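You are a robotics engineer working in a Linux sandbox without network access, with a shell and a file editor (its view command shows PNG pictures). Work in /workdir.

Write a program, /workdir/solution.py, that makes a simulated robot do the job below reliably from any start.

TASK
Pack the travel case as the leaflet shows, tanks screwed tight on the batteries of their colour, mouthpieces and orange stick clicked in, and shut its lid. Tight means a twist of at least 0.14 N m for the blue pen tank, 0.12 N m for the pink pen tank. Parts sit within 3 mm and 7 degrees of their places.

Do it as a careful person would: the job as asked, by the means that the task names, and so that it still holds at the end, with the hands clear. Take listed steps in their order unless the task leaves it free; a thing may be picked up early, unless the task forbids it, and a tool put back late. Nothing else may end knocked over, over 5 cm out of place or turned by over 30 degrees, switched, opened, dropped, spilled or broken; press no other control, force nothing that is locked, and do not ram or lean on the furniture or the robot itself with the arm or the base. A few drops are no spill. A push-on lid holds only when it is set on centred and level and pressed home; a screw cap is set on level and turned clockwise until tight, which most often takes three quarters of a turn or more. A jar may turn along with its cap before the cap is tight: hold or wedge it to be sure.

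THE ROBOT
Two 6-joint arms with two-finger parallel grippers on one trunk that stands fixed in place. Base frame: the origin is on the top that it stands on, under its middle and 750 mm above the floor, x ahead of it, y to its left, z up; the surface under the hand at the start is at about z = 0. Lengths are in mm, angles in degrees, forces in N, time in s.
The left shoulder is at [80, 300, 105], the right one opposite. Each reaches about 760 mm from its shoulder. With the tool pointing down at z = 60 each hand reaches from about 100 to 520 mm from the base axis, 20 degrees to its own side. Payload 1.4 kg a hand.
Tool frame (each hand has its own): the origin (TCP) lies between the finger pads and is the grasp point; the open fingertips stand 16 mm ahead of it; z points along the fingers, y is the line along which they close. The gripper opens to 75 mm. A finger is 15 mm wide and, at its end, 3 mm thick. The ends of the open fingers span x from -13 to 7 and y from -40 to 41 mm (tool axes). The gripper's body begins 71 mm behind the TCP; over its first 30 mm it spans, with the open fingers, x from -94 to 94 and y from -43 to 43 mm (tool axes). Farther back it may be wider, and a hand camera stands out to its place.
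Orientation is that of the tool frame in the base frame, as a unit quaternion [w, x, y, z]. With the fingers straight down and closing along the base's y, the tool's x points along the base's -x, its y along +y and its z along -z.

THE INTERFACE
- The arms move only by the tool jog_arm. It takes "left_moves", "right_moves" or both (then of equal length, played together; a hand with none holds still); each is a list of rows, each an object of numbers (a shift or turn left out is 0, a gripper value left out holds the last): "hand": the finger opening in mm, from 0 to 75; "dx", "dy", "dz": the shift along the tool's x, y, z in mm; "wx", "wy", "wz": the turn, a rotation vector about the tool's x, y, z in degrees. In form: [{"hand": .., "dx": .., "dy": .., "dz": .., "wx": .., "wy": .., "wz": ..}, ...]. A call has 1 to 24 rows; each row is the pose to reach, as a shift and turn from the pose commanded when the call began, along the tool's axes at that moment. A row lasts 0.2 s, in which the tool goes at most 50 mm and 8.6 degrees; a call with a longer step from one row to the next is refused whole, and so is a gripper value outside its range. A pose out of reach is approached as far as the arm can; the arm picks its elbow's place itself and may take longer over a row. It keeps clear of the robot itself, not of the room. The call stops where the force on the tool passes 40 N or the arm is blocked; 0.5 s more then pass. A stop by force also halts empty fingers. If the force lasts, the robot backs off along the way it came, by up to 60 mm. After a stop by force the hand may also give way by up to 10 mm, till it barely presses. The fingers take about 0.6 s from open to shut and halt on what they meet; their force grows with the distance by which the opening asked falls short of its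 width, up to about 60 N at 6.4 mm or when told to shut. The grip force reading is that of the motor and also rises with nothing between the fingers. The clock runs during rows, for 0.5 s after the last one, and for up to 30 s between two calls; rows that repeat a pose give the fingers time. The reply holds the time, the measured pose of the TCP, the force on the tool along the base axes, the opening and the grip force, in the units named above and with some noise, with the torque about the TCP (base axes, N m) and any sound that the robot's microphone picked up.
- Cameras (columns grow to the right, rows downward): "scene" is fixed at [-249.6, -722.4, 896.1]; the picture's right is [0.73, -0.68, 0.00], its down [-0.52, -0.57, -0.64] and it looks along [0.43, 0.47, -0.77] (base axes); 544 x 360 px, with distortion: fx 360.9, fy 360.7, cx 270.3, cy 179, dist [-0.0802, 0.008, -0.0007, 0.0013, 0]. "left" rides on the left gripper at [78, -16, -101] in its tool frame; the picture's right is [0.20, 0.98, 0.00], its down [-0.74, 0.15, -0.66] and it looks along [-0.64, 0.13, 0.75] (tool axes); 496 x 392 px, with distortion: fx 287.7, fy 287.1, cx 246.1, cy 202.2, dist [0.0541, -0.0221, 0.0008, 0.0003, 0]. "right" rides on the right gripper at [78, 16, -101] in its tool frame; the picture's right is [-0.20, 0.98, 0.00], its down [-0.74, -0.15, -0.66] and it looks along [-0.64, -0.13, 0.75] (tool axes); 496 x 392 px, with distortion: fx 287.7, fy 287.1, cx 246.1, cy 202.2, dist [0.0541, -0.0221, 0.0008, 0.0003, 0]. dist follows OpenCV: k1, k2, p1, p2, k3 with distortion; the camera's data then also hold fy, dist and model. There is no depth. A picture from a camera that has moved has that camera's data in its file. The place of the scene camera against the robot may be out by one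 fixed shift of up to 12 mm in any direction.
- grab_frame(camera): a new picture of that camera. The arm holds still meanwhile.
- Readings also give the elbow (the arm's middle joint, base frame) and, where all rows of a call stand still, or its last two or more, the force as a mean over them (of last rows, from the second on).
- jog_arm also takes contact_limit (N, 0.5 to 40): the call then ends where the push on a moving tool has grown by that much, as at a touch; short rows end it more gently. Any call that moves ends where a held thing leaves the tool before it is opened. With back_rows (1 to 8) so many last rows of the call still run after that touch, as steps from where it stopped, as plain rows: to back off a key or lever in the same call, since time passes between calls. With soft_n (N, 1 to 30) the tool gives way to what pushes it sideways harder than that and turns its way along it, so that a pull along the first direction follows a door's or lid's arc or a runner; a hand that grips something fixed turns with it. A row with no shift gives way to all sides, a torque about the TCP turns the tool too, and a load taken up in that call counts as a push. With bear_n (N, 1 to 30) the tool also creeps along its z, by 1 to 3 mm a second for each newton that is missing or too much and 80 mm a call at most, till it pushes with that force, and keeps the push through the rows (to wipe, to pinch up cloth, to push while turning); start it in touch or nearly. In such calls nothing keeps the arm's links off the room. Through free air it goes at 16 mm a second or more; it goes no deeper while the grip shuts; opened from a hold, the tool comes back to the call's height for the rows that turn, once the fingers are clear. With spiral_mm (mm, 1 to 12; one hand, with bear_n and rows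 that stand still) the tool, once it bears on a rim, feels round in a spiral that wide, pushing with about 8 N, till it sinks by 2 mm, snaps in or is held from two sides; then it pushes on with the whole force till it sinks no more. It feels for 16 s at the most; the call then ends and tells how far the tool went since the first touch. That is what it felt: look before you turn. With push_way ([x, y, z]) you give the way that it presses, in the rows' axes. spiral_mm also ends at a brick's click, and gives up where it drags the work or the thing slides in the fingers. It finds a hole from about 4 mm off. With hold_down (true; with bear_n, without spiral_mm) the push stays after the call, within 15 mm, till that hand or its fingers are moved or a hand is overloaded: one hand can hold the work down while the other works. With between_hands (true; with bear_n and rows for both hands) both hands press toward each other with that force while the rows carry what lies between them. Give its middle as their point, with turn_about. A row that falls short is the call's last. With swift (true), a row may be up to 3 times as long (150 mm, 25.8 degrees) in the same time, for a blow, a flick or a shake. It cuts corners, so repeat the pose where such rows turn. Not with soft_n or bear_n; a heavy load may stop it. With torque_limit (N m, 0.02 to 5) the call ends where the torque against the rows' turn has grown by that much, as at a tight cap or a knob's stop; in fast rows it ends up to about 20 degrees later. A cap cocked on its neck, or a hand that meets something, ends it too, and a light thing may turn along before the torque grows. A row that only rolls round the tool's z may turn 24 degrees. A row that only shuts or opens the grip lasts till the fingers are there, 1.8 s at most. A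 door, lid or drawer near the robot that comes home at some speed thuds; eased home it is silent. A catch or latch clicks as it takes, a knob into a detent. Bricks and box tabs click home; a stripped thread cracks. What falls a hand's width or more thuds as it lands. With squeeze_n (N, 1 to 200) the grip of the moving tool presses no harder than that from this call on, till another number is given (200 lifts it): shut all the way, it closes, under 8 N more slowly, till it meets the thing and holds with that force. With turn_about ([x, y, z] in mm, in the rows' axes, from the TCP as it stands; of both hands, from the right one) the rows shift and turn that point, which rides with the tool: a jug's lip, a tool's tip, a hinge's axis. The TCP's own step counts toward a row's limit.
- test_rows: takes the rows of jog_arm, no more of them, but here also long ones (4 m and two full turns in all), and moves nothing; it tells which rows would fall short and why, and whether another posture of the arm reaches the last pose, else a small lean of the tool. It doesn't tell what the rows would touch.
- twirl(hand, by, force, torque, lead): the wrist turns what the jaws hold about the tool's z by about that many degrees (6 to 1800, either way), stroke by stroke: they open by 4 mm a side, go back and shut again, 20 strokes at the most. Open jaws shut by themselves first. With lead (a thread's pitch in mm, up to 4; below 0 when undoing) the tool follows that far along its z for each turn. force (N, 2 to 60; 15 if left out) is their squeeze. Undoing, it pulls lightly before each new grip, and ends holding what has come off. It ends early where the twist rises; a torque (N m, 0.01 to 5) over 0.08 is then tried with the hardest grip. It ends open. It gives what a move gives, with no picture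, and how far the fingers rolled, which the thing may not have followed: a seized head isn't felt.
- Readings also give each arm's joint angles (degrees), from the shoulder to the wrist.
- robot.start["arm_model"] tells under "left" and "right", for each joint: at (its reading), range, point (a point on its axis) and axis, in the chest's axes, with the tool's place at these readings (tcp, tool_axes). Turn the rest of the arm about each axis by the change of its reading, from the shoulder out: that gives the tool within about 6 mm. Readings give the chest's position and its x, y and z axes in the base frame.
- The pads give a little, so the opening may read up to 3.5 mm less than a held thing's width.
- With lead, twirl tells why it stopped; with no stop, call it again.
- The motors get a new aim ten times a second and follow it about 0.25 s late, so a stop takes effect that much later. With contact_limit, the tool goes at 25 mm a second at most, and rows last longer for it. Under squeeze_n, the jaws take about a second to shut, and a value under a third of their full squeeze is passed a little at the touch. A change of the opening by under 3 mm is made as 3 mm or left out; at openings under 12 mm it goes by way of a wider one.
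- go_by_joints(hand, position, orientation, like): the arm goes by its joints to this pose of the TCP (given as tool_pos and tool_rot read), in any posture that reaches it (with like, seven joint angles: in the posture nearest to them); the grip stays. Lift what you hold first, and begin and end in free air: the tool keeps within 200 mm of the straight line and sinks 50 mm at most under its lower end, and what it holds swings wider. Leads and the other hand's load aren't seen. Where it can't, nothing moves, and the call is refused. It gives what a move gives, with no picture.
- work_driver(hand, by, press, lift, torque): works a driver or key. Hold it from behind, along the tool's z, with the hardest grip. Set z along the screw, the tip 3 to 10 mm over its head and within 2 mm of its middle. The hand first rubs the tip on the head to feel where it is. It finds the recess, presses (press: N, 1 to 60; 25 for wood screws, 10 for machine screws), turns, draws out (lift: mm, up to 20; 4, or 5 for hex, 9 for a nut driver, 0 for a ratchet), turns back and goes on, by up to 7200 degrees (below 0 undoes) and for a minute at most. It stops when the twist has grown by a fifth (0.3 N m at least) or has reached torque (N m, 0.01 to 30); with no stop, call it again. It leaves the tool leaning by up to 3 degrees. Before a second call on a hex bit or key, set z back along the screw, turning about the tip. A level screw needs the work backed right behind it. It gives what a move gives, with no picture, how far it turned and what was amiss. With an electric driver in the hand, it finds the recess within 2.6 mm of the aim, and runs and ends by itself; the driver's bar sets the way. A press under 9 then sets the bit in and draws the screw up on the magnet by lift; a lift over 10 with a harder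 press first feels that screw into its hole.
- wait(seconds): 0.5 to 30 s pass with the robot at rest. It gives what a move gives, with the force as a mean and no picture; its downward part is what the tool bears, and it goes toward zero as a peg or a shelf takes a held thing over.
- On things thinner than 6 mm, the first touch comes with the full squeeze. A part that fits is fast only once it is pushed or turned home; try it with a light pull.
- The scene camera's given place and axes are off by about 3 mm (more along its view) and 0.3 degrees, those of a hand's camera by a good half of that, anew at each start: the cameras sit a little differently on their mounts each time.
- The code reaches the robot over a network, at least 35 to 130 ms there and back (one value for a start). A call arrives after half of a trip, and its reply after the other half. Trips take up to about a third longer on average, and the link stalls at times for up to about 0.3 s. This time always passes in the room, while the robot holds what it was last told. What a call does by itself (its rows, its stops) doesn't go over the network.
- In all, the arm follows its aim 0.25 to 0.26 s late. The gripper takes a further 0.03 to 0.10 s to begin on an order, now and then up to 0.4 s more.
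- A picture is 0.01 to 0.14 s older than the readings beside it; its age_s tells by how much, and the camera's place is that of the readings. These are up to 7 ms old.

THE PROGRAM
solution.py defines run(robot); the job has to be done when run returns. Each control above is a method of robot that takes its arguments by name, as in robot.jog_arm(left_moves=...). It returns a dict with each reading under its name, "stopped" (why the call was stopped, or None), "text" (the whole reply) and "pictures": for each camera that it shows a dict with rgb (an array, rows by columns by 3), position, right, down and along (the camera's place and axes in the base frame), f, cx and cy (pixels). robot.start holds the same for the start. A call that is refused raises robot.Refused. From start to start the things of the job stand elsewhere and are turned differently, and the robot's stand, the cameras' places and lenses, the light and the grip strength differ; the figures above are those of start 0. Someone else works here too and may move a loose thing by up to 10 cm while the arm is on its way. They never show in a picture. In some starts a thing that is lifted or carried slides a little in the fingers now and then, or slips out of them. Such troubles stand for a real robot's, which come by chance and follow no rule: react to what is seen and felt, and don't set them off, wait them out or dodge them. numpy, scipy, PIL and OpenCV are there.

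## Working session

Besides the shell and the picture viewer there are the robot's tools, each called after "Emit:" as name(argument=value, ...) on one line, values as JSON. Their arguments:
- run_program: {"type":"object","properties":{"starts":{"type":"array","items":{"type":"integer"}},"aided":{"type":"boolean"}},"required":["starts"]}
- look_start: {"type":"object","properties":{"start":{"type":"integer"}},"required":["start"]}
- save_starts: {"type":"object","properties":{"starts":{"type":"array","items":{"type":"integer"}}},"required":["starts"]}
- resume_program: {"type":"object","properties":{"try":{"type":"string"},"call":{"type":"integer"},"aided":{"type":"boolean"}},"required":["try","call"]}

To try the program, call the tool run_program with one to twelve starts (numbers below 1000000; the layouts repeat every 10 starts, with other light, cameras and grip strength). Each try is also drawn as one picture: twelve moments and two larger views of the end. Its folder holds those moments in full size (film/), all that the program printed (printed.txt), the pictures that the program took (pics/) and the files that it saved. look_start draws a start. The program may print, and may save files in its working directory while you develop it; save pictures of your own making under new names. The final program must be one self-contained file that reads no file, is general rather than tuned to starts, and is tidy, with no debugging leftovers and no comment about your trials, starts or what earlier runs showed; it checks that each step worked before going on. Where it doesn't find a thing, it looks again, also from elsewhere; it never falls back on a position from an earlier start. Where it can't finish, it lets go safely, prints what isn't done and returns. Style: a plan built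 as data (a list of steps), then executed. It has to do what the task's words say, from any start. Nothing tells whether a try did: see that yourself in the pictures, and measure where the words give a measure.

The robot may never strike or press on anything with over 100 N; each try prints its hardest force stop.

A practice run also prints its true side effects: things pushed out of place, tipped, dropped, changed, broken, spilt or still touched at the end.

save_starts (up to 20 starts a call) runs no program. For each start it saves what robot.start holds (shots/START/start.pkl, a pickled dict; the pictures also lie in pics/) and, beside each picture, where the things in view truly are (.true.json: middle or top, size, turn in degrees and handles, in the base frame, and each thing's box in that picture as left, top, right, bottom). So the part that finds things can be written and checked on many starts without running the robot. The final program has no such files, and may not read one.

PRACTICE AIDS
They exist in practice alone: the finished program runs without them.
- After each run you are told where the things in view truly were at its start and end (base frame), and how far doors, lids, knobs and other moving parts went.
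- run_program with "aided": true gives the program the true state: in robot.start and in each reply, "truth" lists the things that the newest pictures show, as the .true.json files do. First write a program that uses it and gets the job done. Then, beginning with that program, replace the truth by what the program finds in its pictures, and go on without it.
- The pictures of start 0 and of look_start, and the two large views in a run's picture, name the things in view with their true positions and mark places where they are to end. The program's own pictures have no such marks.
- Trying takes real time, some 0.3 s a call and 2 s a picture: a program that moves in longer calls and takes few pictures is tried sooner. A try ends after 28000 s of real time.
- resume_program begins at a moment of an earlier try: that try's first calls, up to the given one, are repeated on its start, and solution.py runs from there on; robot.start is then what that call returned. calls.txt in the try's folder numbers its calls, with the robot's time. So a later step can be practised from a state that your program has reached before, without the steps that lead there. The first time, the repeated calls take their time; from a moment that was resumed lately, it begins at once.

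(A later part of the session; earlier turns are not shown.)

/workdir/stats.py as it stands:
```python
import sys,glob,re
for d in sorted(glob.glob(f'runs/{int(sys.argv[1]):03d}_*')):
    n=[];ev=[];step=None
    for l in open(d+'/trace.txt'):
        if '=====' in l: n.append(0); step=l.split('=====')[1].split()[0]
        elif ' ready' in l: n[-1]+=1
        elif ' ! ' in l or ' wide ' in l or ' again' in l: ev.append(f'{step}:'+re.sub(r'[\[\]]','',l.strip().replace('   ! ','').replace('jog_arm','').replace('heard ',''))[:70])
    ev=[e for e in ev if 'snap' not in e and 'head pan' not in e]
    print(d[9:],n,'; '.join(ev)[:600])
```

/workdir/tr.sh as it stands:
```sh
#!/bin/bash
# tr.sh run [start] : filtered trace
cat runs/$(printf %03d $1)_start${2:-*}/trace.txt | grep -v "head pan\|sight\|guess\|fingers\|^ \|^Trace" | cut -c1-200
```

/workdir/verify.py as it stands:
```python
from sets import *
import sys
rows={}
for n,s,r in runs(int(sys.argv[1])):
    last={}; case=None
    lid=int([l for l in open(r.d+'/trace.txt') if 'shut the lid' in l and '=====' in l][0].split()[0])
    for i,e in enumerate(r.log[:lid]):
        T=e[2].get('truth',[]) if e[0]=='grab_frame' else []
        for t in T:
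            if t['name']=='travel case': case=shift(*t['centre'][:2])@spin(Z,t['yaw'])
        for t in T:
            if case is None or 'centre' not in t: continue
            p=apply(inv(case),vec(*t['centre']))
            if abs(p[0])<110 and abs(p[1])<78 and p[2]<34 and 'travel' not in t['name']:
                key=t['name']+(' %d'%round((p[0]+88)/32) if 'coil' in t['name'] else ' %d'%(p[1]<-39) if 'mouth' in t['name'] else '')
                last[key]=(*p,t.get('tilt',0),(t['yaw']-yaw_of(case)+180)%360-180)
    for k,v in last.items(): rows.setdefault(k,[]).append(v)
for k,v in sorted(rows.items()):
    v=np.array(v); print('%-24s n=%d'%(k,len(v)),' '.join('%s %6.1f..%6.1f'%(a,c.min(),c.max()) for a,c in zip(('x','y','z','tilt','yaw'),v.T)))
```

Emit:
run_program(starts=[130,131,132,133,134,135,136,137,138,139], aided=true)

```text
start 130: the program ran to its end; ended at 1361 s after 862 calls; force stops 0; side effects: none; picture: runs/044_start130/film.png
truly, at the start (base frame, mm): travel case middle [213.0, -240.0, 11.0], turned -87.0 degrees; blue pen battery middle [207.0, 108.0, 41.0], turned -92.0 degrees; pink pen battery middle [205.0, 58.0, 41.0], turned -92.0 degrees; white wall plug middle [192.0, -17.0, 27.0], turned 178.0 degrees; short car plug middle [132.0, -492.0, 21.0], turned -178.0 degrees; tobacco refill middle [231.0, -511.0, 27.0], turned -88.0 degrees; menthol refill middle [227.0, -420.0, 27.0], turned -88.0 degrees; brass pen coil middle [180.0, -467.0, 18.0], turned -88.0 degrees; vanilla refill middle [229.0, -465.0, 27.0], turned -88.0 degrees; brass pen coil middle [182.0, -513.0, 18.0], turned -88.0 degrees; cherry refill middle [233.0, -557.0, 27.0], turned -88.0 degrees; brass pen coil middle [184.0,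 -559.0, 18.0], turned -88.0 degrees; blue pen tank middle [158.0, 60.0, 31.0], turned -92.0 degrees; pink pen tank middle [160.0, 110.0, 31.0], turned -92.0 degrees; orange charging stick middle [117.0, -14.0, 29.0], turned 178.0 degrees; blue staff t-shirt middle [234.0, 350.0, 41.0], its own corners (two of the hem, then the upper outer ends) [[232.0, 481.0, 4.0], [257.0, 331.0, 2.0], [127.0, 446.0, 1.0], [298.0, 434.0, 1.0]], the middle of its top edge [208.0, 220.0, 7.0], 13% lying open
truly, at the end (base frame, mm): travel case middle [213.0, -240.0, 11.0], turned -87.0 degrees; white wall plug middle [228.0, -162.0, 23.0], turned -46.0 degrees; orange charging stick middle [229.0, -194.0, 23.0], turned 52.0 degrees; blue staff t-shirt middle [234.0, 350.0, 41.0], its own corners (two of the hem, then the upper outer ends) [[232.0, 481.0, 4.0], [257.0, 331.0, 2.0], [127.0, 446.0, 1.0], [298.0, 434.0, 1.0]], the middle of its top edge [208.0, 220.0, 7.0], 13% lying open; travel case lid middle [213.0, -240.0, 48.0], turned to -0.0 degrees (shut 0.0, open 112.0); refill holder middle [182.0, -490.0, 7.0], turned -88.0 degrees; travel case leaflet middle [514.0, 103.0, 133.0], turned -94.0 degrees; green towel middle [513.0, -532.0, 22.0], its own corners [[531.0, -416.0, 1.0], [486.0, -510.0, 1.0], [531.0, -682.0, 1.0], [633.0, -566.0, 1.0]], 22% lying open; pen parts holder middle [159.0, 40.0, 10.0], turned -92.0 degrees
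truly, parts that move: travel case lid turns from 0 (shut) to 112 (open) degrees: 112 at the start, -0 to 112 on the way, -0 at the end
The case is packed and shut.

start 131: the program ran to its end; ended at 1235 s after 837 calls; force stops 0; side effects: none; picture: runs/044_start131/film.png
truly, at the start (base frame, mm): travel case middle [216.0, -208.0, 11.0], turned -93.0 degrees; blue pen battery middle [215.0, 110.0, 41.0], turned -90.0 degrees; pink pen battery middle [215.0, 60.0, 41.0], turned -90.0 degrees; white wall plug middle [205.0, -15.0, 27.0], turned -180.0 degrees; short car plug middle [119.0, -474.0, 21.0], turned 161.0 degrees; tobacco refill middle [204.0, -527.0, 27.0], turned -109.0 degrees; menthol refill middle [234.0, -440.0, 27.0], turned -109.0 degrees; vanilla refill middle [219.0, -484.0, 27.0], turned -109.0 degrees; cherry refill middle [189.0, -571.0, 27.0], turned -109.0 degrees; blue pen tank middle [168.0, 60.0, 31.0], turned -90.0 degrees; pink pen tank middle [168.0, 110.0, 31.0], turned -90.0 degrees; orange charging stick middle [130.0, -15.0, 29.0], turned 180.0 degrees; travel case lid middle [352.0, -214.0, 88.0], turned to 112.0 degrees (shut 0.0, open 112.0); blue staff t-shirt middle [234.0, 350.0, 41.0], its own corners (two of the hem, then the upper outer ends) [[232.0, 481.0, 4.0], [257.0, 331.0, 2.0], [127.0, 446.0, 1.0], [298.0, 434.0, 1.0]], the middle of its top edge [208.0, 220.0, 7.0], 13% lying open; green towel middle [513.0, -532.0, 22.0], its own corners [[531.0, -416.0, 1.0], [486.0, -510.0, 1.0], [531.0, -682.0, 1.0], [633.0, -566.0, 1.0]], 22% lying open; travel case leaflet middle [485.0, 68.0, 133.0], turned -78.0 degrees
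truly, at the end (base frame, mm): travel case middle [216.0, -208.0, 11.0], turned -93.0 degrees; white wall plug middle [238.0, -131.0, 23.0], turned -50.0 degrees; orange charging stick middle [237.0, -163.0, 23.0], turned -24.0 degrees; blue staff t-shirt middle [234.0, 350.0, 41.0], its own corners (two of the hem, then the upper outer ends) [[232.0, 481.0, 4.0], [257.0, 331.0, 2.0], [127.0, 446.0, 1.0], [298.0, 434.0, 1.0]], the middle of its top edge [208.0, 220.0, 7.0], 13% lying open; travel case lid middle [216.0, -208.0, 48.0], turned to -0.0 degrees (shut 0.0, open 112.0); refill holder middle [166.0, -490.0, 7.0], turned -109.0 degrees; travel case leaflet middle [485.0, 68.0, 133.0], turned -78.0 degrees; green towel middle [513.0, -532.0, 22.0], its own corners [[531.0, -416.0, 1.0], [486.0, -510.0, 1.0], [531.0, -682.0, 1.0], [633.0, -566.0, 1.0]], 22% lying open; pen parts holder middle [170.0, 40.0, 10.0], turned -90.0 degrees
truly, parts that move: travel case lid turns from 0 (shut) to 112 (open) degrees: 112 at the start, -0 to 112 on the way, -0 at the end
The case is packed and shut.

start 132: the program ran to its end; ended at 1335 s after 906 calls; force stops 0; side effects: none; picture: runs/044_start132/film.png
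truly, at the start (base frame, mm): travel case middle [195.0, 41.0, 11.0], turned 97.0 degrees; blue pen battery middle [181.0, -315.0, 41.0], turned 96.0 degrees; pink pen battery middle [176.0, -266.0, 41.0], turned 96.0 degrees; white wall plug middle [177.0, -190.0, 27.0], turned 6.0 degrees; short car plug middle [279.0, 288.0, 21.0], turned -5.0 degrees; tobacco refill middle [183.0, 319.0, 27.0], turned 85.0 degrees; menthol refill middle [176.0, 227.0, 27.0], turned 85.0 degrees; brass pen coil middle [228.0, 269.0, 18.0], turned 85.0 degrees; vanilla refill middle [179.0, 273.0, 27.0], turned 85.0 degrees; brass pen coil middle [232.0, 315.0, 18.0], turned 85.0 degrees; cherry refill middle [187.0, 365.0, 27.0], turned 85.0 degrees; brass pen coil middle [236.0, 361.0, 18.0], turned 85.0 degrees; blue pen tank middle [222.0, -260.0, 31.0], turned 96.0 degrees; pink pen tank middle [228.0, -310.0, 31.0], turned 96.0 degrees; orange charging stick middle [252.0, -181.0, 29.0], turned 6.0 degrees; refill holder middle [229.0, 292.0, 7.0], turned 85.0 degrees
truly, at the end (base frame, mm): travel case middle [195.0, 41.0, 11.0], turned 97.0 degrees; refill holder middle [229.0, 292.0, 7.0], turned 85.0 degrees; pen parts holder middle [218.0, -241.0, 10.0], turned 96.0 degrees; blue staff t-shirt middle [166.0, -550.0, 41.0], its own corners (two of the hem, then the upper outer ends) [[168.0, -681.0, 4.0], [143.0, -531.0, 2.0], [273.0, -646.0, 1.0], [102.0, -634.0, 1.0]], the middle of its top edge [192.0, -420.0, 7.0], 13% lying open; travel case lid middle [196.0, 41.0, 48.0], turned to -0.0 degrees (shut 0.0, open 112.0)
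truly, parts that move: travel case lid turns from 0 (shut) to 112 (open) degrees: 112 at the start, -0 to 112 on the way, -0 at the end
The case is packed and shut.

start 133: the program ran to its end; ended at 1262 s after 834 calls; force stops 0; side effects: none; picture: runs/044_start133/film.png
truly, at the start (base frame, mm): travel case middle [201.0, -232.0, 11.0], turned -89.0 degrees; blue pen battery middle [231.0, 102.0, 41.0], turned -100.0 degrees; pink pen battery middle [222.0, 52.0, 41.0], turned -100.0 degrees; white wall plug middle [199.0, -19.0, 27.0], turned 170.0 degrees; short car plug middle [164.0, -499.0, 21.0], turned 180.0 degrees; tobacco refill middle [262.0, -523.0, 27.0], turned -90.0 degrees; menthol refill middle [263.0, -431.0, 27.0], turned -90.0 degrees; brass pen coil middle [213.0, -477.0, 18.0], turned -90.0 degrees; vanilla refill middle [262.0, -477.0, 27.0], turned -90.0 degrees; brass pen coil middle [213.0, -523.0, 18.0], turned -90.0 degrees; cherry refill middle [262.0, -569.0, 27.0], turned -90.0 degrees; brass pen coil middle [213.0, -569.0, 18.0], turned -90.0 degrees; blue pen tank middle [176.0, 61.0, 31.0], turned -100.0 degrees; pink pen tank middle [185.0, 110.0, 31.0], turned -100.0 degrees; orange charging stick middle [125.0, -6.0, 29.0], turned 170.0 degrees; travel case lid middle [337.0, -229.0, 88.0], turned to 112.0 degrees (shut 0.0, open 112.0)
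truly, at the end (base frame, mm): travel case middle [201.0, -232.0, 11.0], turned -89.0 degrees; white wall plug middle [217.0, -154.0, 23.0], turned -47.0 degrees; orange charging stick middle [218.0, -186.0, 23.0], turned -7.0 degrees; blue staff t-shirt middle [234.0, 350.0, 41.0], its own corners (two of the hem, then the upper outer ends) [[232.0, 481.0, 4.0], [257.0, 331.0, 2.0], [127.0, 446.0, 1.0], [298.0, 434.0, 1.0]], the middle of its top edge [208.0, 220.0, 7.0], 13% lying open; travel case lid middle [201.0, -232.0, 48.0], turned to -0.0 degrees (shut 0.0, open 112.0); refill holder middle [214.0, -500.0, 7.0], turned -90.0 degrees; travel case leaflet middle [451.0, 146.0, 133.0], turned -88.0 degrees; green towel middle [513.0, -532.0, 22.0], its own corners [[531.0, -416.0, 1.0], [486.0, -510.0, 1.0], [531.0, -682.0, 1.0], [633.0, -566.0, 1.0]], 22% lying open; pen parts holder middle [175.0, 41.0, 10.0], turned -101.0 degrees
truly, parts that move: travel case lid turns from 0 (shut) to 112 (open) degrees: 112 at the start, -0 to 112 on the way, -0 at the end
The case is packed and shut.

start 134: the program ran to its end; ended at 1240 s after 846 calls; force stops 0; side effects: none; picture: runs/044_start134/film.png
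truly, at the start (base frame, mm): travel case middle [219.0, -231.0, 11.0], turned -90.0 degrees; blue pen battery middle [219.0, 120.0, 41.0], turned -84.0 degrees; pink pen battery middle [225.0, 70.0, 41.0], turned -84.0 degrees; white wall plug middle [223.0, -5.0, 27.0], turned -174.0 degrees; short car plug middle [132.0, -475.0, 21.0], turned 174.0 degrees; tobacco refill middle [227.0, -509.0, 27.0], turned -96.0 degrees; brass pen coil middle [189.0, -412.0, 18.0], turned -96.0 degrees; menthol refill middle [237.0, -417.0, 27.0], turned -96.0 degrees; brass pen coil middle [184.0, -458.0, 18.0], turned -96.0 degrees; vanilla refill middle [232.0, -463.0, 27.0], turned -96.0 degrees; brass pen coil middle [179.0, -503.0, 18.0], turned -96.0 degrees; cherry refill middle [222.0, -554.0, 27.0], turned -96.0 degrees; brass pen coil middle [174.0, -549.0, 18.0], turned -96.0 degrees; blue pen tank middle [178.0, 65.0, 31.0], turned -84.0 degrees; black mouthpiece middle [125.0, 109.0, 24.0], turned -84.0 degrees; pink pen tank middle [172.0, 115.0, 31.0], turned -84.0 degrees
truly, at the end (base frame, mm): travel case middle [219.0, -231.0, 11.0], turned -90.0 degrees; white wall plug middle [237.0, -154.0, 23.0], turned -49.0 degrees; orange charging stick middle [237.0, -186.0, 23.0], turned -117.0 degrees; blue staff t-shirt middle [234.0, 350.0, 41.0], its own corners (two of the hem, then the upper outer ends) [[232.0, 481.0, 4.0], [257.0, 331.0, 2.0], [127.0, 446.0, 1.0], [298.0, 434.0, 1.0]], the middle of its top edge [208.0, 220.0, 7.0], 13% lying open; travel case lid middle [219.0, -231.0, 48.0], turned to -0.0 degrees (shut 0.0, open 112.0); refill holder middle [182.0, -481.0, 7.0], turned -96.0 degrees; green towel middle [513.0, -532.0, 22.0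], its own corners [[531.0, -416.0, 1.0], [486.0, -510.0, 1.0], [531.0, -682.0, 1.0], [633.0, -566.0, 1.0]], 22% lying open; travel case leaflet middle [514.0, 40.0, 133.0], turned -93.0 degrees; pen parts holder middle [182.0, 45.0, 10.0], turned -84.0 degrees
truly, parts that move: travel case lid turns from 0 (shut) to 112 (open) degrees: -0 at the start, -0 to -0 on the way, -0 at the end
The case is packed and shut.

start 135: the program ran to its end; ended at 1226 s after 828 calls; force stops 0; side effects: none; picture: runs/044_start135/film.png
truly, at the start (base frame, mm): travel case middle [216.0, -238.0, 11.0], turned -97.0 degrees; blue pen battery middle [201.0, 110.0, 41.0], turned -91.0 degrees; pink pen battery middle [200.0, 60.0, 41.0], turned -91.0 degrees; white wall plug middle [188.0, -15.0, 27.0], turned 179.0 degrees; short car plug middle [165.0, -485.0, 21.0], turned -178.0 degrees; tobacco refill middle [263.0, -506.0, 27.0], turned -88.0 degrees; brass pen coil middle [212.0, -415.0, 18.0], turned -88.0 degrees; menthol refill middle [261.0, -414.0, 27.0], turned -88.0 degrees; brass pen coil middle [213.0, -461.0, 18.0], turned -88.0 degrees; vanilla refill middle [262.0, -460.0, 27.0], turned -88.0 degrees; brass pen coil middle [214.0, -507.0, 18.0], turned -88.0 degrees; cherry refill middle [265.0, -552.0, 27.0], turned -88.0 degrees; brass pen coil middle [216.0, -553.0, 18.0], turned -88.0 degrees; blue pen tank middle [153.0, 61.0, 31.0], turned -91.0 degrees; pink pen tank middle [154.0, 111.0, 31.0], turned -91.0 degrees; orange charging stick middle [113.0, -13.0, 29.0], turned 179.0 degrees
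truly, at the end (base frame, mm): travel case middle [216.0, -238.0, 11.0], turned -97.0 degrees; white wall plug middle [243.0, -164.0, 23.0], turned -56.0 degrees; orange charging stick middle [240.0, -196.0, 23.0], turned -98.0 degrees; blue staff t-shirt middle [234.0, 350.0, 41.0], its own corners (two of the hem, then the upper outer ends) [[232.0, 481.0, 4.0], [257.0, 331.0, 2.0], [127.0, 446.0, 1.0], [298.0, 434.0, 1.0]], the middle of its top edge [208.0, 220.0, 7.0], 13% lying open; travel case lid middle [216.0, -238.0, 48.0], turned to -0.0 degrees (shut 0.0, open 112.0); refill holder middle [215.0, -484.0, 7.0], turned -88.0 degrees; green towel middle [513.0, -532.0, 22.0], its own corners [[531.0, -416.0, 1.0], [486.0, -510.0, 1.0], [531.0, -682.0, 1.0], [633.0, -566.0, 1.0]], 22% lying open; travel case leaflet middle [483.0, 61.0, 133.0], turned -83.0 degrees; pen parts holder middle [155.0, 41.0, 10.0], turned -91.0 degrees
truly, parts that move: travel case lid turns from 0 (shut) to 112 (open) degrees: 112 at the start, -0 to 112 on the way, -0 at the end
The case is packed and shut.

start 136: the program ran to its end; ended at 1323 s after 848 calls; force stops 0; side effects: none; picture: runs/044_start136/film.png
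truly, at the start (base frame, mm): travel case middle [211.0, -202.0, 11.0], turned -83.0 degrees; blue pen battery middle [215.0, 110.0, 41.0], turned -90.0 degrees; pink pen battery middle [215.0, 60.0, 41.0], turned -90.0 degrees; white wall plug middle [205.0, -15.0, 27.0], turned -180.0 degrees; short car plug middle [151.0, -475.0, 21.0], turned 170.0 degrees; tobacco refill middle [244.0, -515.0, 27.0], turned -100.0 degrees; brass pen coil middle [212.0, -416.0, 18.0], turned -100.0 degrees; menthol refill middle [260.0, -424.0, 27.0], turned -100.0 degrees; brass pen coil middle [204.0, -461.0, 18.0], turned -100.0 degrees; vanilla refill middle [252.0, -470.0, 27.0], turned -100.0 degrees; brass pen coil middle [196.0, -507.0, 18.0], turned -100.0 degrees; cherry refill middle [236.0, -560.0, 27.0], turned -100.0 degrees; brass pen coil middle [188.0, -552.0, 18.0], turned -100.0 degrees; blue pen tank middle [168.0, 60.0, 31.0], turned -90.0 degrees; black mouthpiece middle [120.0, 110.0, 24.0], turned -90.0 degrees; pink pen tank middle [168.0, 110.0, 31.0], turned -90.0 degrees
truly, at the end (base frame, mm): travel case middle [211.0, -202.0, 11.0], turned -83.0 degrees; white wall plug middle [220.0, -124.0, 23.0], turned -41.0 degrees; orange charging stick middle [224.0, -156.0, 23.0], turned -18.0 degrees; blue staff t-shirt middle [234.0, 350.0, 41.0], its own corners (two of the hem, then the upper outer ends) [[232.0, 481.0, 4.0], [257.0, 331.0, 2.0], [127.0, 446.0, 1.0], [298.0, 434.0, 1.0]], the middle of its top edge [208.0, 220.0, 7.0], 13% lying open; travel case lid middle [211.0, -203.0, 48.0], turned to -0.0 degrees (shut 0.0, open 112.0); refill holder middle [201.0, -484.0, 7.0], turned -100.0 degrees; travel case leaflet middle [480.0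, 131.0, 133.0], turned -87.0 degrees; green towel middle [513.0, -532.0, 22.0], its own corners [[531.0, -416.0, 1.0], [486.0, -510.0, 1.0], [531.0, -682.0, 1.0], [633.0, -566.0, 1.0]], 22% lying open; pen parts holder middle [170.0, 40.0, 10.0], turned -90.0 degrees
truly, parts that move: travel case lid turns from 0 (shut) to 112 (open) degrees: -0 at the start, -0 to -0 on the way, -0 at the end
The case is packed and shut.

start 137: the program ran to its end; ended at 1395 s after 910 calls; force stops 0; side effects: none; picture: runs/044_start137/film.png
truly, at the start (base frame, mm): travel case middle [201.0, -70.0, 11.0], turned 86.0 degrees; blue pen battery middle [182.0, -415.0, 41.0], turned 88.0 degrees; pink pen battery middle [184.0, -365.0, 41.0], turned 88.0 degrees; white wall plug middle [197.0, -290.0, 27.0], turned -2.0 degrees; short car plug middle [272.0, 196.0, 21.0], turned 3.0 degrees; tobacco refill middle [173.0, 214.0, 27.0], turned 93.0 degrees; brass pen coil middle [227.0, 125.0, 18.0], turned 93.0 degrees; menthol refill middle [178.0, 122.0, 27.0], turned 93.0 degrees; vanilla refill middle [176.0, 168.0, 27.0], turned 93.0 degrees; brass pen coil middle [222.0, 217.0, 18.0], turned 93.0 degrees; cherry refill middle [171.0, 260.0, 27.0], turned 93.0 degrees; brass pen coil middle [220.0, 263.0, 18.0], turned 93.0 degrees; blue pen tank middle [231.0, -366.0, 31.0], turned 88.0 degrees; pink pen tank middle [229.0, -416.0, 31.0], turned 88.0 degrees; orange charging stick middle [272.0, -293.0, 29.0], turned -2.0 degrees; pen parts holder middle [230.0, -346.0, 10.0], turned 88.0 degrees
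truly, at the end (base frame, mm): travel case middle [201.0, -70.0, 11.0], turned 86.0 degrees; pen parts holder middle [230.0, -346.0, 10.0], turned 88.0 degrees; refill holder middle [223.0, 194.0, 7.0], turned 93.0 degrees; travel case lid middle [202.0, -70.0, 48.0], turned to -0.0 degrees (shut 0.0, open 112.0); blue staff t-shirt middle [166.0, -650.0, 41.0], its own corners (two of the hem, then the upper outer ends) [[168.0, -781.0, 4.0], [143.0, -631.0, 2.0], [273.0, -746.0, 1.0], [102.0, -734.0, 1.0]], the middle of its top edge [192.0, -520.0, 7.0], 13% lying open; travel case leaflet middle [-139.0, -375.0, 133.0], turned 93.0 degrees
truly, parts that move: travel case lid turns from 0 (shut) to 112 (open) degrees: 112 at the start, -0 to 112 on the way, -0 at the end
The case is packed and shut.

start 138: the program ran to its end; ended at 1281 s after 854 calls; force stops 0; side effects: none; picture: runs/044_start138/film.png
truly, at the start (base frame, mm): travel case middle [216.0, -203.0, 11.0], turned -97.0 degrees; blue pen battery middle [212.0, 111.0, 41.0], turned -95.0 degrees; pink pen battery middle [208.0, 61.0, 41.0], turned -95.0 degrees; white wall plug middle [192.0, -13.0, 27.0], turned 175.0 degrees; short car plug middle [163.0, -484.0, 21.0], turned 179.0 degrees; tobacco refill middle [261.0, -508.0, 27.0], turned -91.0 degrees; brass pen coil middle [213.0, -416.0, 18.0], turned -91.0 degrees; menthol refill middle [262.0, -416.0, 27.0], turned -91.0 degrees; brass pen coil middle [213.0, -462.0, 18.0], turned -91.0 degrees; vanilla refill middle [262.0, -462.0, 27.0], turned -91.0 degrees; brass pen coil middle [212.0, -508.0, 18.0], turned -91.0 degrees; cherry refill middle [261.0, -554.0, 27.0], turned -91.0 degrees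; brass pen coil middle [212.0, -554.0, 18.0], turned -91.0 degrees; blue pen tank middle [161.0, 65.0, 31.0], turned -95.0 degrees; black mouthpiece middle [117.0, 119.0, 24.0], turned -95.0 degrees; pink pen tank middle [165.0, 115.0, 31.0], turned -95.0 degrees
truly, at the end (base frame, mm): travel case middle [216.0, -203.0, 11.0], turned -97.0 degrees; white wall plug middle [244.0, -128.0, 23.0], turned -57.0 degrees; orange charging stick middle [240.0, -160.0, 23.0], turned -57.0 degrees; blue staff t-shirt middle [234.0, 350.0, 41.0], its own corners (two of the hem, then the upper outer ends) [[232.0, 481.0, 4.0], [257.0, 331.0, 2.0], [127.0, 446.0, 1.0], [298.0, 434.0, 1.0]], the middle of its top edge [208.0, 220.0, 7.0], 13% lying open; travel case lid middle [216.0, -202.0, 48.0], turned to -0.0 degrees (shut 0.0, open 112.0); refill holder middle [213.0, -485.0, 7.0], turned -91.0 degrees; travel case leaflet middle [498.0, 154.0, 133.0], turned -95.0 degrees; green towel middle [513.0, -532.0, 22.0], its own corners [[531.0, -416.0, 1.0], [486.0, -510.0, 1.0], [531.0, -682.0, 1.0], [633.0, -566.0, 1.0]], 22% lying open; pen parts holder middle [162.0, 45.0, 10.0], turned -95.0 degrees
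truly, parts that move: travel case lid turns from 0 (shut) to 112 (open) degrees: -0 at the start, -0 to -0 on the way, -0 at the end
The case is packed and shut.

start 139: the program ran to its end; ended at 1344 s after 851 calls; force stops 0; side effects: none; picture: runs/044_start139/film.png
truly, at the start (base frame, mm): travel case middle [212.0, -239.0, 11.0], turned -93.0 degrees; blue pen battery middle [217.0, 118.0, 41.0], turned -87.0 degrees; pink pen battery middle [220.0, 68.0, 41.0], turned -87.0 degrees; white wall plug middle [213.0, -8.0, 27.0], turned -177.0 degrees; short car plug middle [128.0, -509.0, 21.0], turned -172.0 degrees; tobacco refill middle [229.0, -519.0, 27.0], turned -82.0 degrees; brass pen coil middle [168.0, -434.0, 18.0], turned -82.0 degrees; menthol refill middle [216.0, -428.0, 27.0], turned -82.0 degrees; brass pen coil middle [174.0, -480.0, 18.0], turned -82.0 degrees; vanilla refill middle [222.0, -473.0, 27.0], turned -82.0 degrees; brass pen coil middle [180.0, -526.0, 18.0], turned -82.0 degrees; cherry refill middle [235.0, -565.0, 27.0], turned -82.0 degrees; brass pen coil middle [186.0, -571.0, 18.0], turned -82.0 degrees; blue pen tank middle [173.0, 65.0, 31.0], turned -87.0 degrees; pink pen tank middle [170.0, 115.0, 31.0], turned -87.0 degrees; black mouthpiece middle [125.0, 63.0, 24.0], turned -87.0 degrees
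truly, at the end (base frame, mm): travel case middle [212.0, -239.0, 11.0], turned -93.0 degrees; white wall plug middle [235.0, -163.0, 23.0], turned -52.0 degrees; orange charging stick middle [233.0, -195.0, 23.0], turned -39.0 degrees; blue staff t-shirt middle [234.0, 350.0, 41.0], its own corners (two of the hem, then the upper outer ends) [[232.0, 481.0, 4.0], [257.0, 331.0, 2.0], [127.0, 446.0, 1.0], [298.0, 434.0, 1.0]], the middle of its top edge [208.0, 220.0, 7.0], 13% lying open; travel case lid middle [212.0, -239.0, 48.0], turned to -0.0 degrees (shut 0.0, open 112.0); refill holder middle [178.0, -503.0, 7.0], turned -82.0 degrees; travel case leaflet middle [465.0, 88.0, 133.0], turned -97.0 degrees; green towel middle [513.0, -532.0, 22.0], its own corners [[531.0, -416.0, 1.0], [486.0, -510.0, 1.0], [531.0, -682.0, 1.0], [633.0, -566.0, 1.0]], 22% lying open; pen parts holder middle [176.0, 45.0, 10.0], turned -87.0 degrees
truly, parts that move: travel case lid turns from 0 (shut) to 112 (open) degrees: -0 at the start, -0 to -0 on the way, -0 at the end
The case is packed and shut.
```

```bash
cd /workdir; grep -h "tints" runs/044_start*/trace.txt | cut -c1-200; python3 stats.py 044 | tail -40; python3 verify.py 044 | tail -60
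```

```text
55 tints [30 30] True [326.77]
55 tints [36 36] True [192.78]
62 tints [54 54 54 37] True [148.24]
53 tints [30 30] True [294.04]
53 tints [36 36] True [124.81]
58 tints [36 36 36 36] True [128.28]
62 tints [43 25] True [229.46]
62 tints [90 72] True [159.35]
70 tints [33 37 36 36] True [111.05]
54 tints [30 30] True [540.18]
54 tints [36 36] True [322.02]
63 tints [54 36 36 36] True [74.56]
53 tints [25 30] True [337.14]
53 tints [36 36] True [179.76]
64 tints [72 72 38 72] True [165.99]
53 tints [30 30] True [369.66]
53 tints [36 31] True [134.53]
60 tints [54 24 36 54] True [110.24]
58 tints [30 45] True [281.64]
58 tints [72 54] True [130.05]
65 tints [54 54 36 54] True [184.26]
49 tints [30 30] True [435.82]
49 tints [36 36] True [201.08]
60 tints [36 54 72 54] True [169.95]
55 tints [30 30] True [173.42]
55 tints [36 36] True [104.97]
64 tints [54 36 36 36] True [112.86]
56 tints [33 45] True [263.27]
56 tints [72 72] True [107.59]
61 tints [36 36 36 36] True [157.82]
start130 [0, 0, 0, 1, 0, 1, 1, 0, 1, 2, 1, 1, 1, 1, 1, 1, 1, 1, 1, 1, 1, 1, 1, 1, 0] 24:850  thud
start131 [0, 0, 0, 1, 0, 1, 1, 0, 1, 1, 1, 1, 1, 1, 2, 1, 1, 1, 1, 1, 1, 1, 1, 1, 0] 24:825  thud
start132 [0, 0, 0, 1, 0, 1, 1, 0, 1, 2, 2, 1, 1, 1, 1, 2, 1, 1, 1, 1, 1, 1, 1, 1, 0] 24:895  thud
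start133 [0, 0, 0, 1, 0, 1, 1, 0, 1, 1, 1, 1, 1, 1, 1, 1, 1, 1, 1, 1, 1, 1, 1, 1, 0] 24:822  thud
start134 [0, 0, 0, 1, 0, 2, 1, 0, 1, 1, 1, 1, 1, 1, 1, 1, 1, 1, 1, 1, 1, 1, 1, 1, 0] 24:834  thud
start135 [0, 0, 0, 1, 0, 1, 1, 0, 1, 1, 1, 1, 1, 1, 1, 1, 1, 1, 1, 1, 1, 1, 1, 1, 0] 24:816  thud
start136 [0, 0, 0, 1, 0, 1, 2, 0, 1, 1, 1, 1, 1, 1, 1, 1, 1, 1, 1, 1, 1, 1, 1, 1, 0] 24:837  thud
start137 [0, 0, 0, 1, 0, 1, 1, 0, 1, 1, 1, 1, 1, 1, 1, 6, 1, 1, 1, 1, 1, 1, 1, 1, 0] 16:684 wide case 0.86 176 1.54; 24:897  thud
start138 [0, 0, 0, 2, 0, 2, 1, 0, 1, 1, 1, 1, 1, 1, 1, 1, 1, 1, 1, 1, 1, 1, 1, 1, 0] 24:842  thud
start139 [0, 0, 0, 1, 0, 1, 1, 0, 3, 1, 1, 1, 1, 1, 1, 1, 1, 1, 1, 1, 1, 1, 1, 1, 0] 
black mouthpiece 0       n=8 x   18.0..  20.2 y  -23.7.. -21.7 z   20.0..  20.0 tilt   90.0..  90.0 yaw  -90.0.. -89.0
black mouthpiece 1       n=10 x   17.7..  21.1 y  -55.9.. -53.4 z   20.0..  20.0 tilt   90.0..  91.0 yaw  -90.0..  92.0
blue pen battery         n=10 x  -64.9.. -61.0 y  -55.8.. -53.9 z   20.0..  20.0 tilt   90.0..  90.0 yaw  -90.0..  90.0
blue pen tank            n=10 x   -8.4..  -5.9 y  -55.6.. -53.9 z   20.0..  20.0 tilt   90.0..  90.0 yaw  -89.0..  90.0
brass pen coil 0         n=10 x  -89.3.. -86.8 y   57.2..  59.5 z   24.0..  24.0 tilt    0.0..   0.0 yaw  -60.0.. 170.0
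brass pen coil 1         n=10 x  -56.2.. -54.6 y   57.1..  58.8 z   24.0..  24.0 tilt    0.0..   0.0 yaw  -91.0.. 170.0
brass pen coil 2         n=10 x  -25.3.. -23.0 y   57.3..  59.4 z   24.0..  24.0 tilt    0.0..   0.0 yaw -100.0.. 170.0
brass pen coil 3         n=10 x    7.0..   9.2 y   57.4..  59.4 z   24.0..  24.0 tilt    0.0..   0.0 yaw -100.0.. 170.0
cherry refill            n=10 x   86.3..  89.1 y  -54.9.. -52.6 z   29.0..  29.0 tilt    0.0..   0.0 yaw  -70.0..  90.0
menthol refill           n=10 x   86.9..  88.3 y   17.4..  19.1 z   29.0..  29.0 tilt    0.0..   0.0 yaw -140.0..  90.0
orange charging stick    n=7 x  -46.0.. -44.6 y   17.6..  18.7 z   23.0..  23.0 tilt   89.0..  91.0 yaw -122.0.. 148.0
pink pen battery         n=10 x  -64.0.. -61.8 y  -23.5.. -21.7 z   20.0..  20.0 tilt   90.0..  90.0 yaw  -90.0..  91.0
pink pen tank            n=10 x   -8.4..  -6.4 y  -23.5.. -21.9 z   20.0..  20.0 tilt   90.0..  90.0 yaw  -90.0..  91.0
short car plug           n=10 x   23.9..  25.8 y   17.0..  19.6 z   22.0..  22.0 tilt   90.0..  90.0 yaw  -90.0.. -90.0
tobacco refill           n=10 x   87.0..  89.2 y   53.5..  55.6 z   29.0..  29.0 tilt    0.0..   0.0 yaw -170.0.. 100.0
vanilla refill           n=10 x   87.0..  88.7 y  -18.9.. -16.5 z   29.0..  29.0 tilt    0.0..   0.0 yaw  -50.0..  70.0
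white wall plug          n=10 x  -78.0.. -76.3 y   17.4..  19.1 z   23.0..  23.0 tilt   90.0..  90.0 yaw -134.0..  47.0
```

```bash
cd /workdir && cat src/l_run.py src/k_job.py
```

```text
# ---------------------------------------------------------------- the plan

Step = namedtuple("Step", "words action arguments")


def plan():
    steps = [Step("find the case and the holders", Packer.look_round, ()),
             Step("tell the pen parts by their colours", Packer.tell_colours, (("battery", "tank"), PEN_COLOURS)),
             Step("tell the refills by their colours", Packer.tell_colours, (("refill",), RINGS))]
    for colour in PEN_COLOURS:
        steps += [Step(f"start the {colour} tank on its battery", Packer.start_tank, (colour,)),
                  Step(f"screw the {colour} tank tight", Packer.tighten_tank, (colour,)),
                  Step(f"stand the {colour} pen back", Packer.stand_pen, (colour,))]
    steps += [Step(f"click the {colour} pen's mouthpiece in", Packer.click_mouthpiece, (colour,)) for colour in PEN_COLOURS]
    steps += [Step(f"pack the {colour} pen", Packer.pack_lying, (f"{colour} battery", bed, PEN_BY_TANK))
              for colour, bed in PEN_BEDS.items()]
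    steps += [Step("pack the car plug", Packer.pack_lying, ("car plug", CAR_PLUG_BED)),
              Step("click the stick into the wall plug", Packer.click_stick, ()),
              Step("pack the wall plug", Packer.pack_lying, ("wall plug", WALL_PLUG_BED, PLUG_BY_STICK))]
    steps += [Step(f"pack coil {k}", Packer.pack_upright, (f"coil {k}", BY_COIL, hole, 11)) for k, hole in enumerate(COIL_HOLES, 1)]
    steps += [Step(f"pack the {colour} refill", Packer.pack_upright, (f"{colour} refill", BY_CAP, (RING_X, y), 16))
              for colour, y in RINGS.items()]
    return steps + [Step("shut the lid", Packer.shut_lid, ())]


def run(robot):
    packer, steps = Packer(robot), plan()
    for k, step in enumerate(steps):
        if not packer.carry_out(step):
            packer.give_up()
            print("Not done: " + "; ".join(left.words for left in steps[k:]) + ".")
            return
    print("The case is packed and shut.")


# ---------------------------------------------------------------- the steps of the job

TANK_ON_BATTERY, STICK_ON_PLUG = 70.0, 36.9
TIGHT = 0.14
FORK_OPENING = 58

BY_TANK = Grip(from_above(21), 13.8, 40, 24)
BY_MOUTHPIECE = leaning_grips(10.5, 8.4, 50, 18, (15, 0, -12))
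BY_STICK = leaning_grips(22, 9.6, 50, 22, (0, -12, 12), ((0,), (180,)))
BY_COIL = leaning_grips(15, 10.7, 30, 22, (0, -12, 12, -22, 22))
BY_CAP = leaning_grips(32, 14.4, 30, 22, (0, -12, 12, -22, 22))
PEN_BY_TANK = Grip(from_above(TANK_ON_BATTERY + 21), 13.8, 40, 28)
PEN_BY_BATTERY = Grip(from_the_side(45, 17), 13.5, 200, 0)
PLUG_BY_STICK = Grip(from_above(STICK_ON_PLUG + 22, (0, 180)), 9.6, 50, 28)


def lying(x, y, z):
    return shift(x, y, z) @ spin(Y, 90)


PEN_BEDS = {colour: Bed(lying(-99.75, y, 19.7), 48, 5.5, 13.5, 0, None) for colour, y in PEN_SLOTS.items()}
CAR_PLUG_BED = Bed(lying(0.3, 18, 22), 24, 2.5, 19.8, 3.5, None)
WALL_PLUG_BED = Bed(lying(-100, 18, 23) @ spin(Z, 90), 31, -1.7, 30, 2.5, (-84.3, 3, 12))


class Packer(Hands):
    """The fitter is the arm at the holder of the pen parts; the packer is the other one.

    Each step goes by where its part is just now, so that it can be begun again after trouble.
    """

    def __init__(self, robot):
        super().__init__(robot)
        self.case, self.stand, self.lid = (self.things[name] for name in ("case", "pen parts holder", "lid"))
        self.fitter = self.packer = None
        self.lid_touched = False

    def look_round(self):
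        self.survey(self.world.bodies)
        self.fitter = self.nearest(self.world.pose(self.stand)[:3, 3])
        self.packer = self.arms[OTHER[self.fitter.hand]]

    def start_tank(self, colour):
        """Set a tank on its battery, turn it till the thread has caught, and see that the battery comes up with it."""
        world, arm, tank, battery = self.world, self.fitter, self.things[f"{colour} tank"], self.things[f"{colour} battery"]
        if tank.parent is battery:
            return
        self.fetch(arm, tank, [BY_TANK], Hole(battery, shift(z=74), 2.7, turn=180))
        seat = world.pose(battery) @ shift(z=68)
        yaw = yaw_of(inv(seat) @ world.pose(tank))
        arm.follow([seat @ spin(Z, yaw - a) @ inv(tank.local) for a in np.linspace(7.5, 180, 24)], free=False)
        arm.ease()
        caught = shift(z=TANK_ON_BATTERY + 1.3)
        tank.home = battery, caught
        arm.slide(raised(arm.pose, 28), 5)
        view, hold, socket = self.see(arm, self.stand), tank.local, battery.seat
        left = world.fit_part(view, battery, battery.local, socket, (0.4, 0.4, 0.1, 2, 2, 0.5))
        battery.put(arm.hand, hold @ inv(caught))
        came = world.fit_held(view, battery)
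        trace("caught", came.share, came.count, left.share, left.count)
        if came.share < left.share and world.fit_slid(view, battery).share < left.share + 0.1:
            battery.put(self.stand, socket)
            raise Trouble("the thread didn't catch")
        tank.put(battery, caught)
        self.see_load(view, battery)

    def tighten_tank(self, colour):
        """Turn the tank stroke by stroke while the other hand holds the battery, till it slips there at a good twist."""
        world, arm, tank, battery = self.world, self.fitter, self.things[f"{colour} tank"], self.things[f"{colour} battery"]
        self.take(arm, battery, PEN_BY_TANK)
        self.meet(arm, self.packer, battery, PEN_BY_BATTERY, (0,), (-100, -50, 0, 50, 100))
        yaw, angle, surplus = yaw_of(inv(world.pose(battery)) @ arm.pose) + 180, 0, 0.0

        def rolled(angle):
            return world.pose(battery) @ shift(z=TANK_ON_BATTERY) @ from_above(21, [yaw])[0] @ spin(Z, angle) @ shift(3)

        def grip_anew(start, end, force):
            arm.grip(28)
            self.see_load(arm.look(), battery)
            arm.follow([rolled(a) for a in np.linspace(start, end, 2 + abs(end - start) // 8)])
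            arm.settle(rolled(end), across=1.2, along=1.5, tries=2)
            self.close_on(arm, tank, BY_TANK.width, force)

        def roll_on(end):
            """Gives the twist, as the mean of what the two wrists feel."""
            arm.follow([rolled(end - a) for a in (33, 26, 19, 12, 6, 0, 0, 0)], free=False)
            return (world.torque[arm.hand] - world.torque[self.packer.hand]) @ world.pose(battery)[:3, 2] / 2

        for segment in range(50):
            if segment % 5 == 0:
                grip_anew(angle, -100, 48)
            angle = 40 * (segment % 5) - 60
            twisted = roll_on(angle)
            trace("twist", twisted)
            surplus += max(twisted - TIGHT, 0)
            if surplus > 0.14:
                break
        else:
            raise Trouble(f"the {colour} tank doesn't come tight")
        tank.put(battery, shift(z=TANK_ON_BATTERY))
        grip_anew(angle, 0, BY_TANK.force)
        self.attach(battery, arm)
        self.withdraw(self.packer)
        self.see_load(arm.look(), battery)

    def stand_pen(self, colour):
        battery = self.things[f"{colour} battery"]
        self.set_upright(self.fitter, battery, [PEN_BY_TANK], self.stand, battery.home[1][:2, 3], 16)

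    def pack_upright(self, name, grips, place, depth):
        self.set_upright(self.packer, self.things[name], grips, self.case, place, depth)

    def set_upright(self, arm, part, grips, body, place, depth):
        self.fetch(arm, part, grips, Hole(body, shift(*place, body.shape.top), depth))
        self.let_go(arm, part, body, shift(*place, body.shape.top - depth), rise=28)
        self.check_place(arm, part)

    def click_mouthpiece(self, colour):
        arm, part, tank = self.fitter, self.things[f"{colour} mouthpiece"], self.things[f"{colour} tank"]
        self.fetch(arm, part, BY_MOUTHPIECE, Hole(tank, shift(z=45), 6, click=18))
        self.let_go(arm, part, tank, shift(z=39), rise=14)

    def click_stick(self):
        """The stick is keyed: it goes in facing as it and the plug stand in their holder."""
        arm, stick, plug = self.fitter, self.things["stick"], self.things["wall plug"]
        self.fetch(arm, stick, BY_STICK, Hole(plug, shift(z=46), 9, (0,), click=28))
        self.let_go(arm, stick, plug, shift(z=STICK_ON_PLUG))

    def pack_lying(self, name, bed, standing=None):
        """Lay a part on its bed. One that stands is taken by the fitter, with that grip, and handed over."""
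        world, arm, part = self.world, self.packer, self.things[name]
        if standing and part.parent in (self.stand, world.patch, self.fitter.hand):
            self.take(self.fitter, part, standing)
            self.hand_over(self.fitter, arm, part, Grip(for_laying(bed, self.lean_for(arm, bed)), bed.width, 200, 0))
        elif isinstance(part.parent, Thing):
            holds = [G for way in (-1, 1) for lean in (0, 16) for G in for_laying(bed, lean, way)
                     if (part.local @ G)[2, 2] < 0 and abs((part.local @ G)[2, 1]) < 0.09]
            self.take(arm, part, Grip(holds, bed.width, 30, 25), lambda hold: [world.pose(self.case) @ raised(bed.seat, 3) @ hold])
        if part.parent != arm.hand:
            raise Trouble(f"the {name} has fallen")
        self.lay(arm, part, bed)
        self.check_place(arm, part)

    def see_lid(self):
        """Look at the lid from three sides; gives the angle at which it covers the most dark and the least light."""
        world, arm, lid, angles = self.world, self.packer, self.lid, np.arange(0, LID_OPEN + 1, 2)
        lid.local, views, cover = Lid.hinged(90), [], 0
        for roll in (None, 70, -70):
            views.append(self.overlook(arm, world.pose(self.case) @ shift(0, 30, 50), (110, 100), 300, 35, roll))
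            case, dark = inv(world.camera(views[-1])) @ world.pose(self.case), views[-1].pic.dark()
            weight = np.where(dark, 1, -3) * (1 - world.hand_mask(views[-1]))
            cover += vec(*(np.sum(weight * views[-1].pic.silhouette([apply(case @ Lid.hinged(a), Lid.points)])) for a in angles))
            trace("lid seen", angles[cover.argmax()], cover.max())
        angle = angles[cover.argmax()]
        lid.local = Lid.hinged(angle)
        fit = max((world.fit_part(view, lid, lid.local, lid.local, (1, 1, 1, 1.5, 0.5, 0.5), reaches=(5, 3, 2)) for view in views),
                  key=lambda fit: fit.share * fit.count)
        trace("lid fit", fit.share, fit.count, fit.miss)
        self.park(arm)
        return angle - fit.miss[3] if trusted(fit) else angle

    def fork(self, angle, side, slope, skew, flip, back=0):
        """The pose of a hand that has the lid's side wall loosely between its fingers, the rim close to one of them."""
        hinged = Lid.hinged(angle)
        along = apply(spin(Z, skew) @ spin(Y, -side * slope), -side * X)
        across = flip * unit(hinged[:3, 2] - along * (along @ hinged[:3, 2]))
        rim = frame(apply(hinged, (side * 112.5, -148, 0)), np.array([np.cross(across, along), across, along]).T)
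        overlap = 12 + FORK_OPENING * max(along @ hinged[:3, 2], 0)
        return self.world.pose(self.case) @ rim @ shift(2, flip * (FORK_OPENING / 2 - 2), overlap - FINGERTIP - back)

    def way_to_fork(self, start):
        """How much room there is to take the lid at an angle, and with which arm and in which way."""
        ranked, angles, case = [], np.linspace(start, 18, 5), self.world.pose(self.case)
        ways = [way for way in itertools.product((-1, 1), (30, 34, 38), (-40, -20, -10, 0, 10, 20, 40), (-1, 1))
                if all(abs(self.fork(a, *way)[:3, 2] @ (case @ Lid.hinged(a))[:3, 2]) < 0.63 for a in angles)]
        for arm in self.arms.values():
            standing, moving, leaving = (self.world.clearance(arm.hand, FORK_OPENING, without, partner=False)
                                         for without in ([], [self.lid], [thing for thing, _ in self.world.family(self.case)]))
            for way in ways:
                poses = [self.fork(start, *way, 50)] + [self.fork(a, *way) for a in angles] + [self.fork(6, *way, back) for back in (0, 25)]
                joints = [arm.joints(T) for T in poses]
                room = min(map(joint_room, joints))
                if room > 4:
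                    gap = min(standing(joints[0])[0], moving(np.array(joints[:-2])).min(), leaving(joints[-1])[0] + 10)
                    ranked.append((min(room, 12) + min(gap, 20) - way[1] / 5 - abs(way[2]) / 5, gap, arm, way))
        return max(ranked, key=lambda entry: entry[0], default=(0, 0, None, None))[1:]

    def tip_lid(self, start):
        """Push the lid just past upright, where its hinge holds it, with the shut fingertips; tells whether there was room."""
        def behind(arm, angle, station, pitch, roll):
            p = apply(self.world.pose(self.case) @ Lid.hinged(angle), (station, -143, LID_DEPTH + 24))
            return pointing(p, arm.heading(p), pitch, roll) @ shift(z=-FINGERTIP)

        found = []
        for arm in self.arms.values():
            ways = [[behind(arm, a, *way) for a in np.linspace(start, 73, 12)]
                    for way in itertools.product(range(-90, 91, 30), (15, 30), (-90, -60, 60, 90))]
            found.append((*arm.best([(0, [raised(way[0], 40)] + way) for way in ways], 0, least=4, checked=2), arm))
        poses, _, arm = max(found, key=lambda entry: entry[1])
        trace("tip", arm.hand, _)
        if poses is None:
            return False
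        self.park(self.arms[OTHER[arm.hand]])
        arm.grip(0)
        arm.travel(poses[0])
        self.lid_touched = True
        arm.slide(poses[1], 6)
        arm.follow(poses[2:], free=False)
        self.lid.local = Lid.hinged(80)
        arm.slide(poses[-4] @ shift(z=-40), 6)
        self.park(arm)
        return True

    def lower_lid(self, start):
        """Bring the lid down in the fork of a hand till it lies on one finger, and draw that out."""
        gap, arm, way = self.way_to_fork(start)
        trace("lid", gap, arm and arm.hand, way)
        if gap < 5:
            raise Trouble("no room to take the lid")
        self.park(self.arms[OTHER[arm.hand]])
        arm.travel(self.fork(start, *way, 50), FORK_OPENING)
        self.lid_touched = True
        arm.slide(self.fork(start, *way), 6)
        arm.follow([self.fork(a, *way) for a in np.r_[np.arange(start, 20, -2.5), np.arange(20, 5.9, -1)]], free=False)
        self.lid.local = Lid.hinged(0)
        out = frame(14 * way[0] * self.world.pose(self.case)[:3, 0]) @ arm.pose
        for _ in range(2):
            arm.slide(out, 1, free=False)
        arm.slide(raised(arm.pose @ shift(z=-18), 22))
        self.park(arm)

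    def shut_lid(self):
        angle = self.see_lid() if self.lid_touched else LID_OPEN
        if angle > 100 and self.way_to_fork(angle - 4)[0] < 10 and self.tip_lid(angle):
            angle = self.see_lid()
        if angle > 20:
            self.lower_lid(angle - 4)
            angle = self.see_lid()
        if angle > 2.5:
            raise Trouble(f"the lid stands {angle:.0f} degrees open")

    def carry_out(self, step):
        """Do a step; after trouble, get clear, look again and begin it anew. Tells whether it got done."""
        for attempt in range(4):
            try:
                if attempt:
                    self.get_clear()
                    missing = self.look_again() if self.fitter else []
                    if missing and not self.lid_touched:
                        self.survey(missing)
                    for part in [thing for thing in self.things.values() if thing.parent == LOST]:
                        self.look_for(part)
                step.action(self, *step.arguments)
                return True
            except (Trouble, ValueError, self.robot.Refused) as trouble:
                trace("again", trouble)
                print(f"Trouble while trying to {step.words}: {trouble}.")
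        return False

    def give_up(self):
        try:
            self.get_clear()
            for arm in self.arms.values():
                if arm.load:
                    self.put_down(arm)
        except (Trouble, ValueError, self.robot.Refused) as trouble:
            print(f"Trouble while letting go: {trouble}.")
```

```bash
cd /workdir && ./tr.sh 044 137 | awk '/=====/{p=0} /===== *15/{p=1} p' | cut -c1-220 | head -80; grep -n "=====" runs/044_start137/trace.txt | cut -c1-120
```

```text
1:0 ===== 0 find the case and the holders
17:44 ===== 1 tell the pen parts by their colours
22:49 ===== 2 tell the refills by their colours
28:60 ===== 3 start the blue tank on its battery
49:81 ===== 4 screw the blue tank tight
93:168 ===== 5 stand the blue pen back
105:185 ===== 6 start the pink tank on its battery
126:207 ===== 7 screw the pink tank tight
172:294 ===== 8 stand the pink pen back
184:309 ===== 9 click the blue pen's mouthpiece in
207:342 ===== 10 click the pink pen's mouthpiece in
230:371 ===== 11 pack the pink pen
259:413 ===== 12 pack the blue pen
287:462 ===== 13 pack the car plug
308:491 ===== 14 click the stick into the wall plug
333:526 ===== 15 pack the wall plug
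417:656 ===== 16 pack coil 1
437:684 ===== 17 pack coil 2
457:705 ===== 18 pack coil 3
477:736 ===== 19 pack coil 4
496:767 ===== 20 pack the brown refill
515:795 ===== 21 pack the green refill
534:821 ===== 22 pack the yellow refill
553:846 ===== 23 pack the red refill
572:873 ===== 24 shut the lidcat: runs/036_start137/trace.txt: No such file or directory
```

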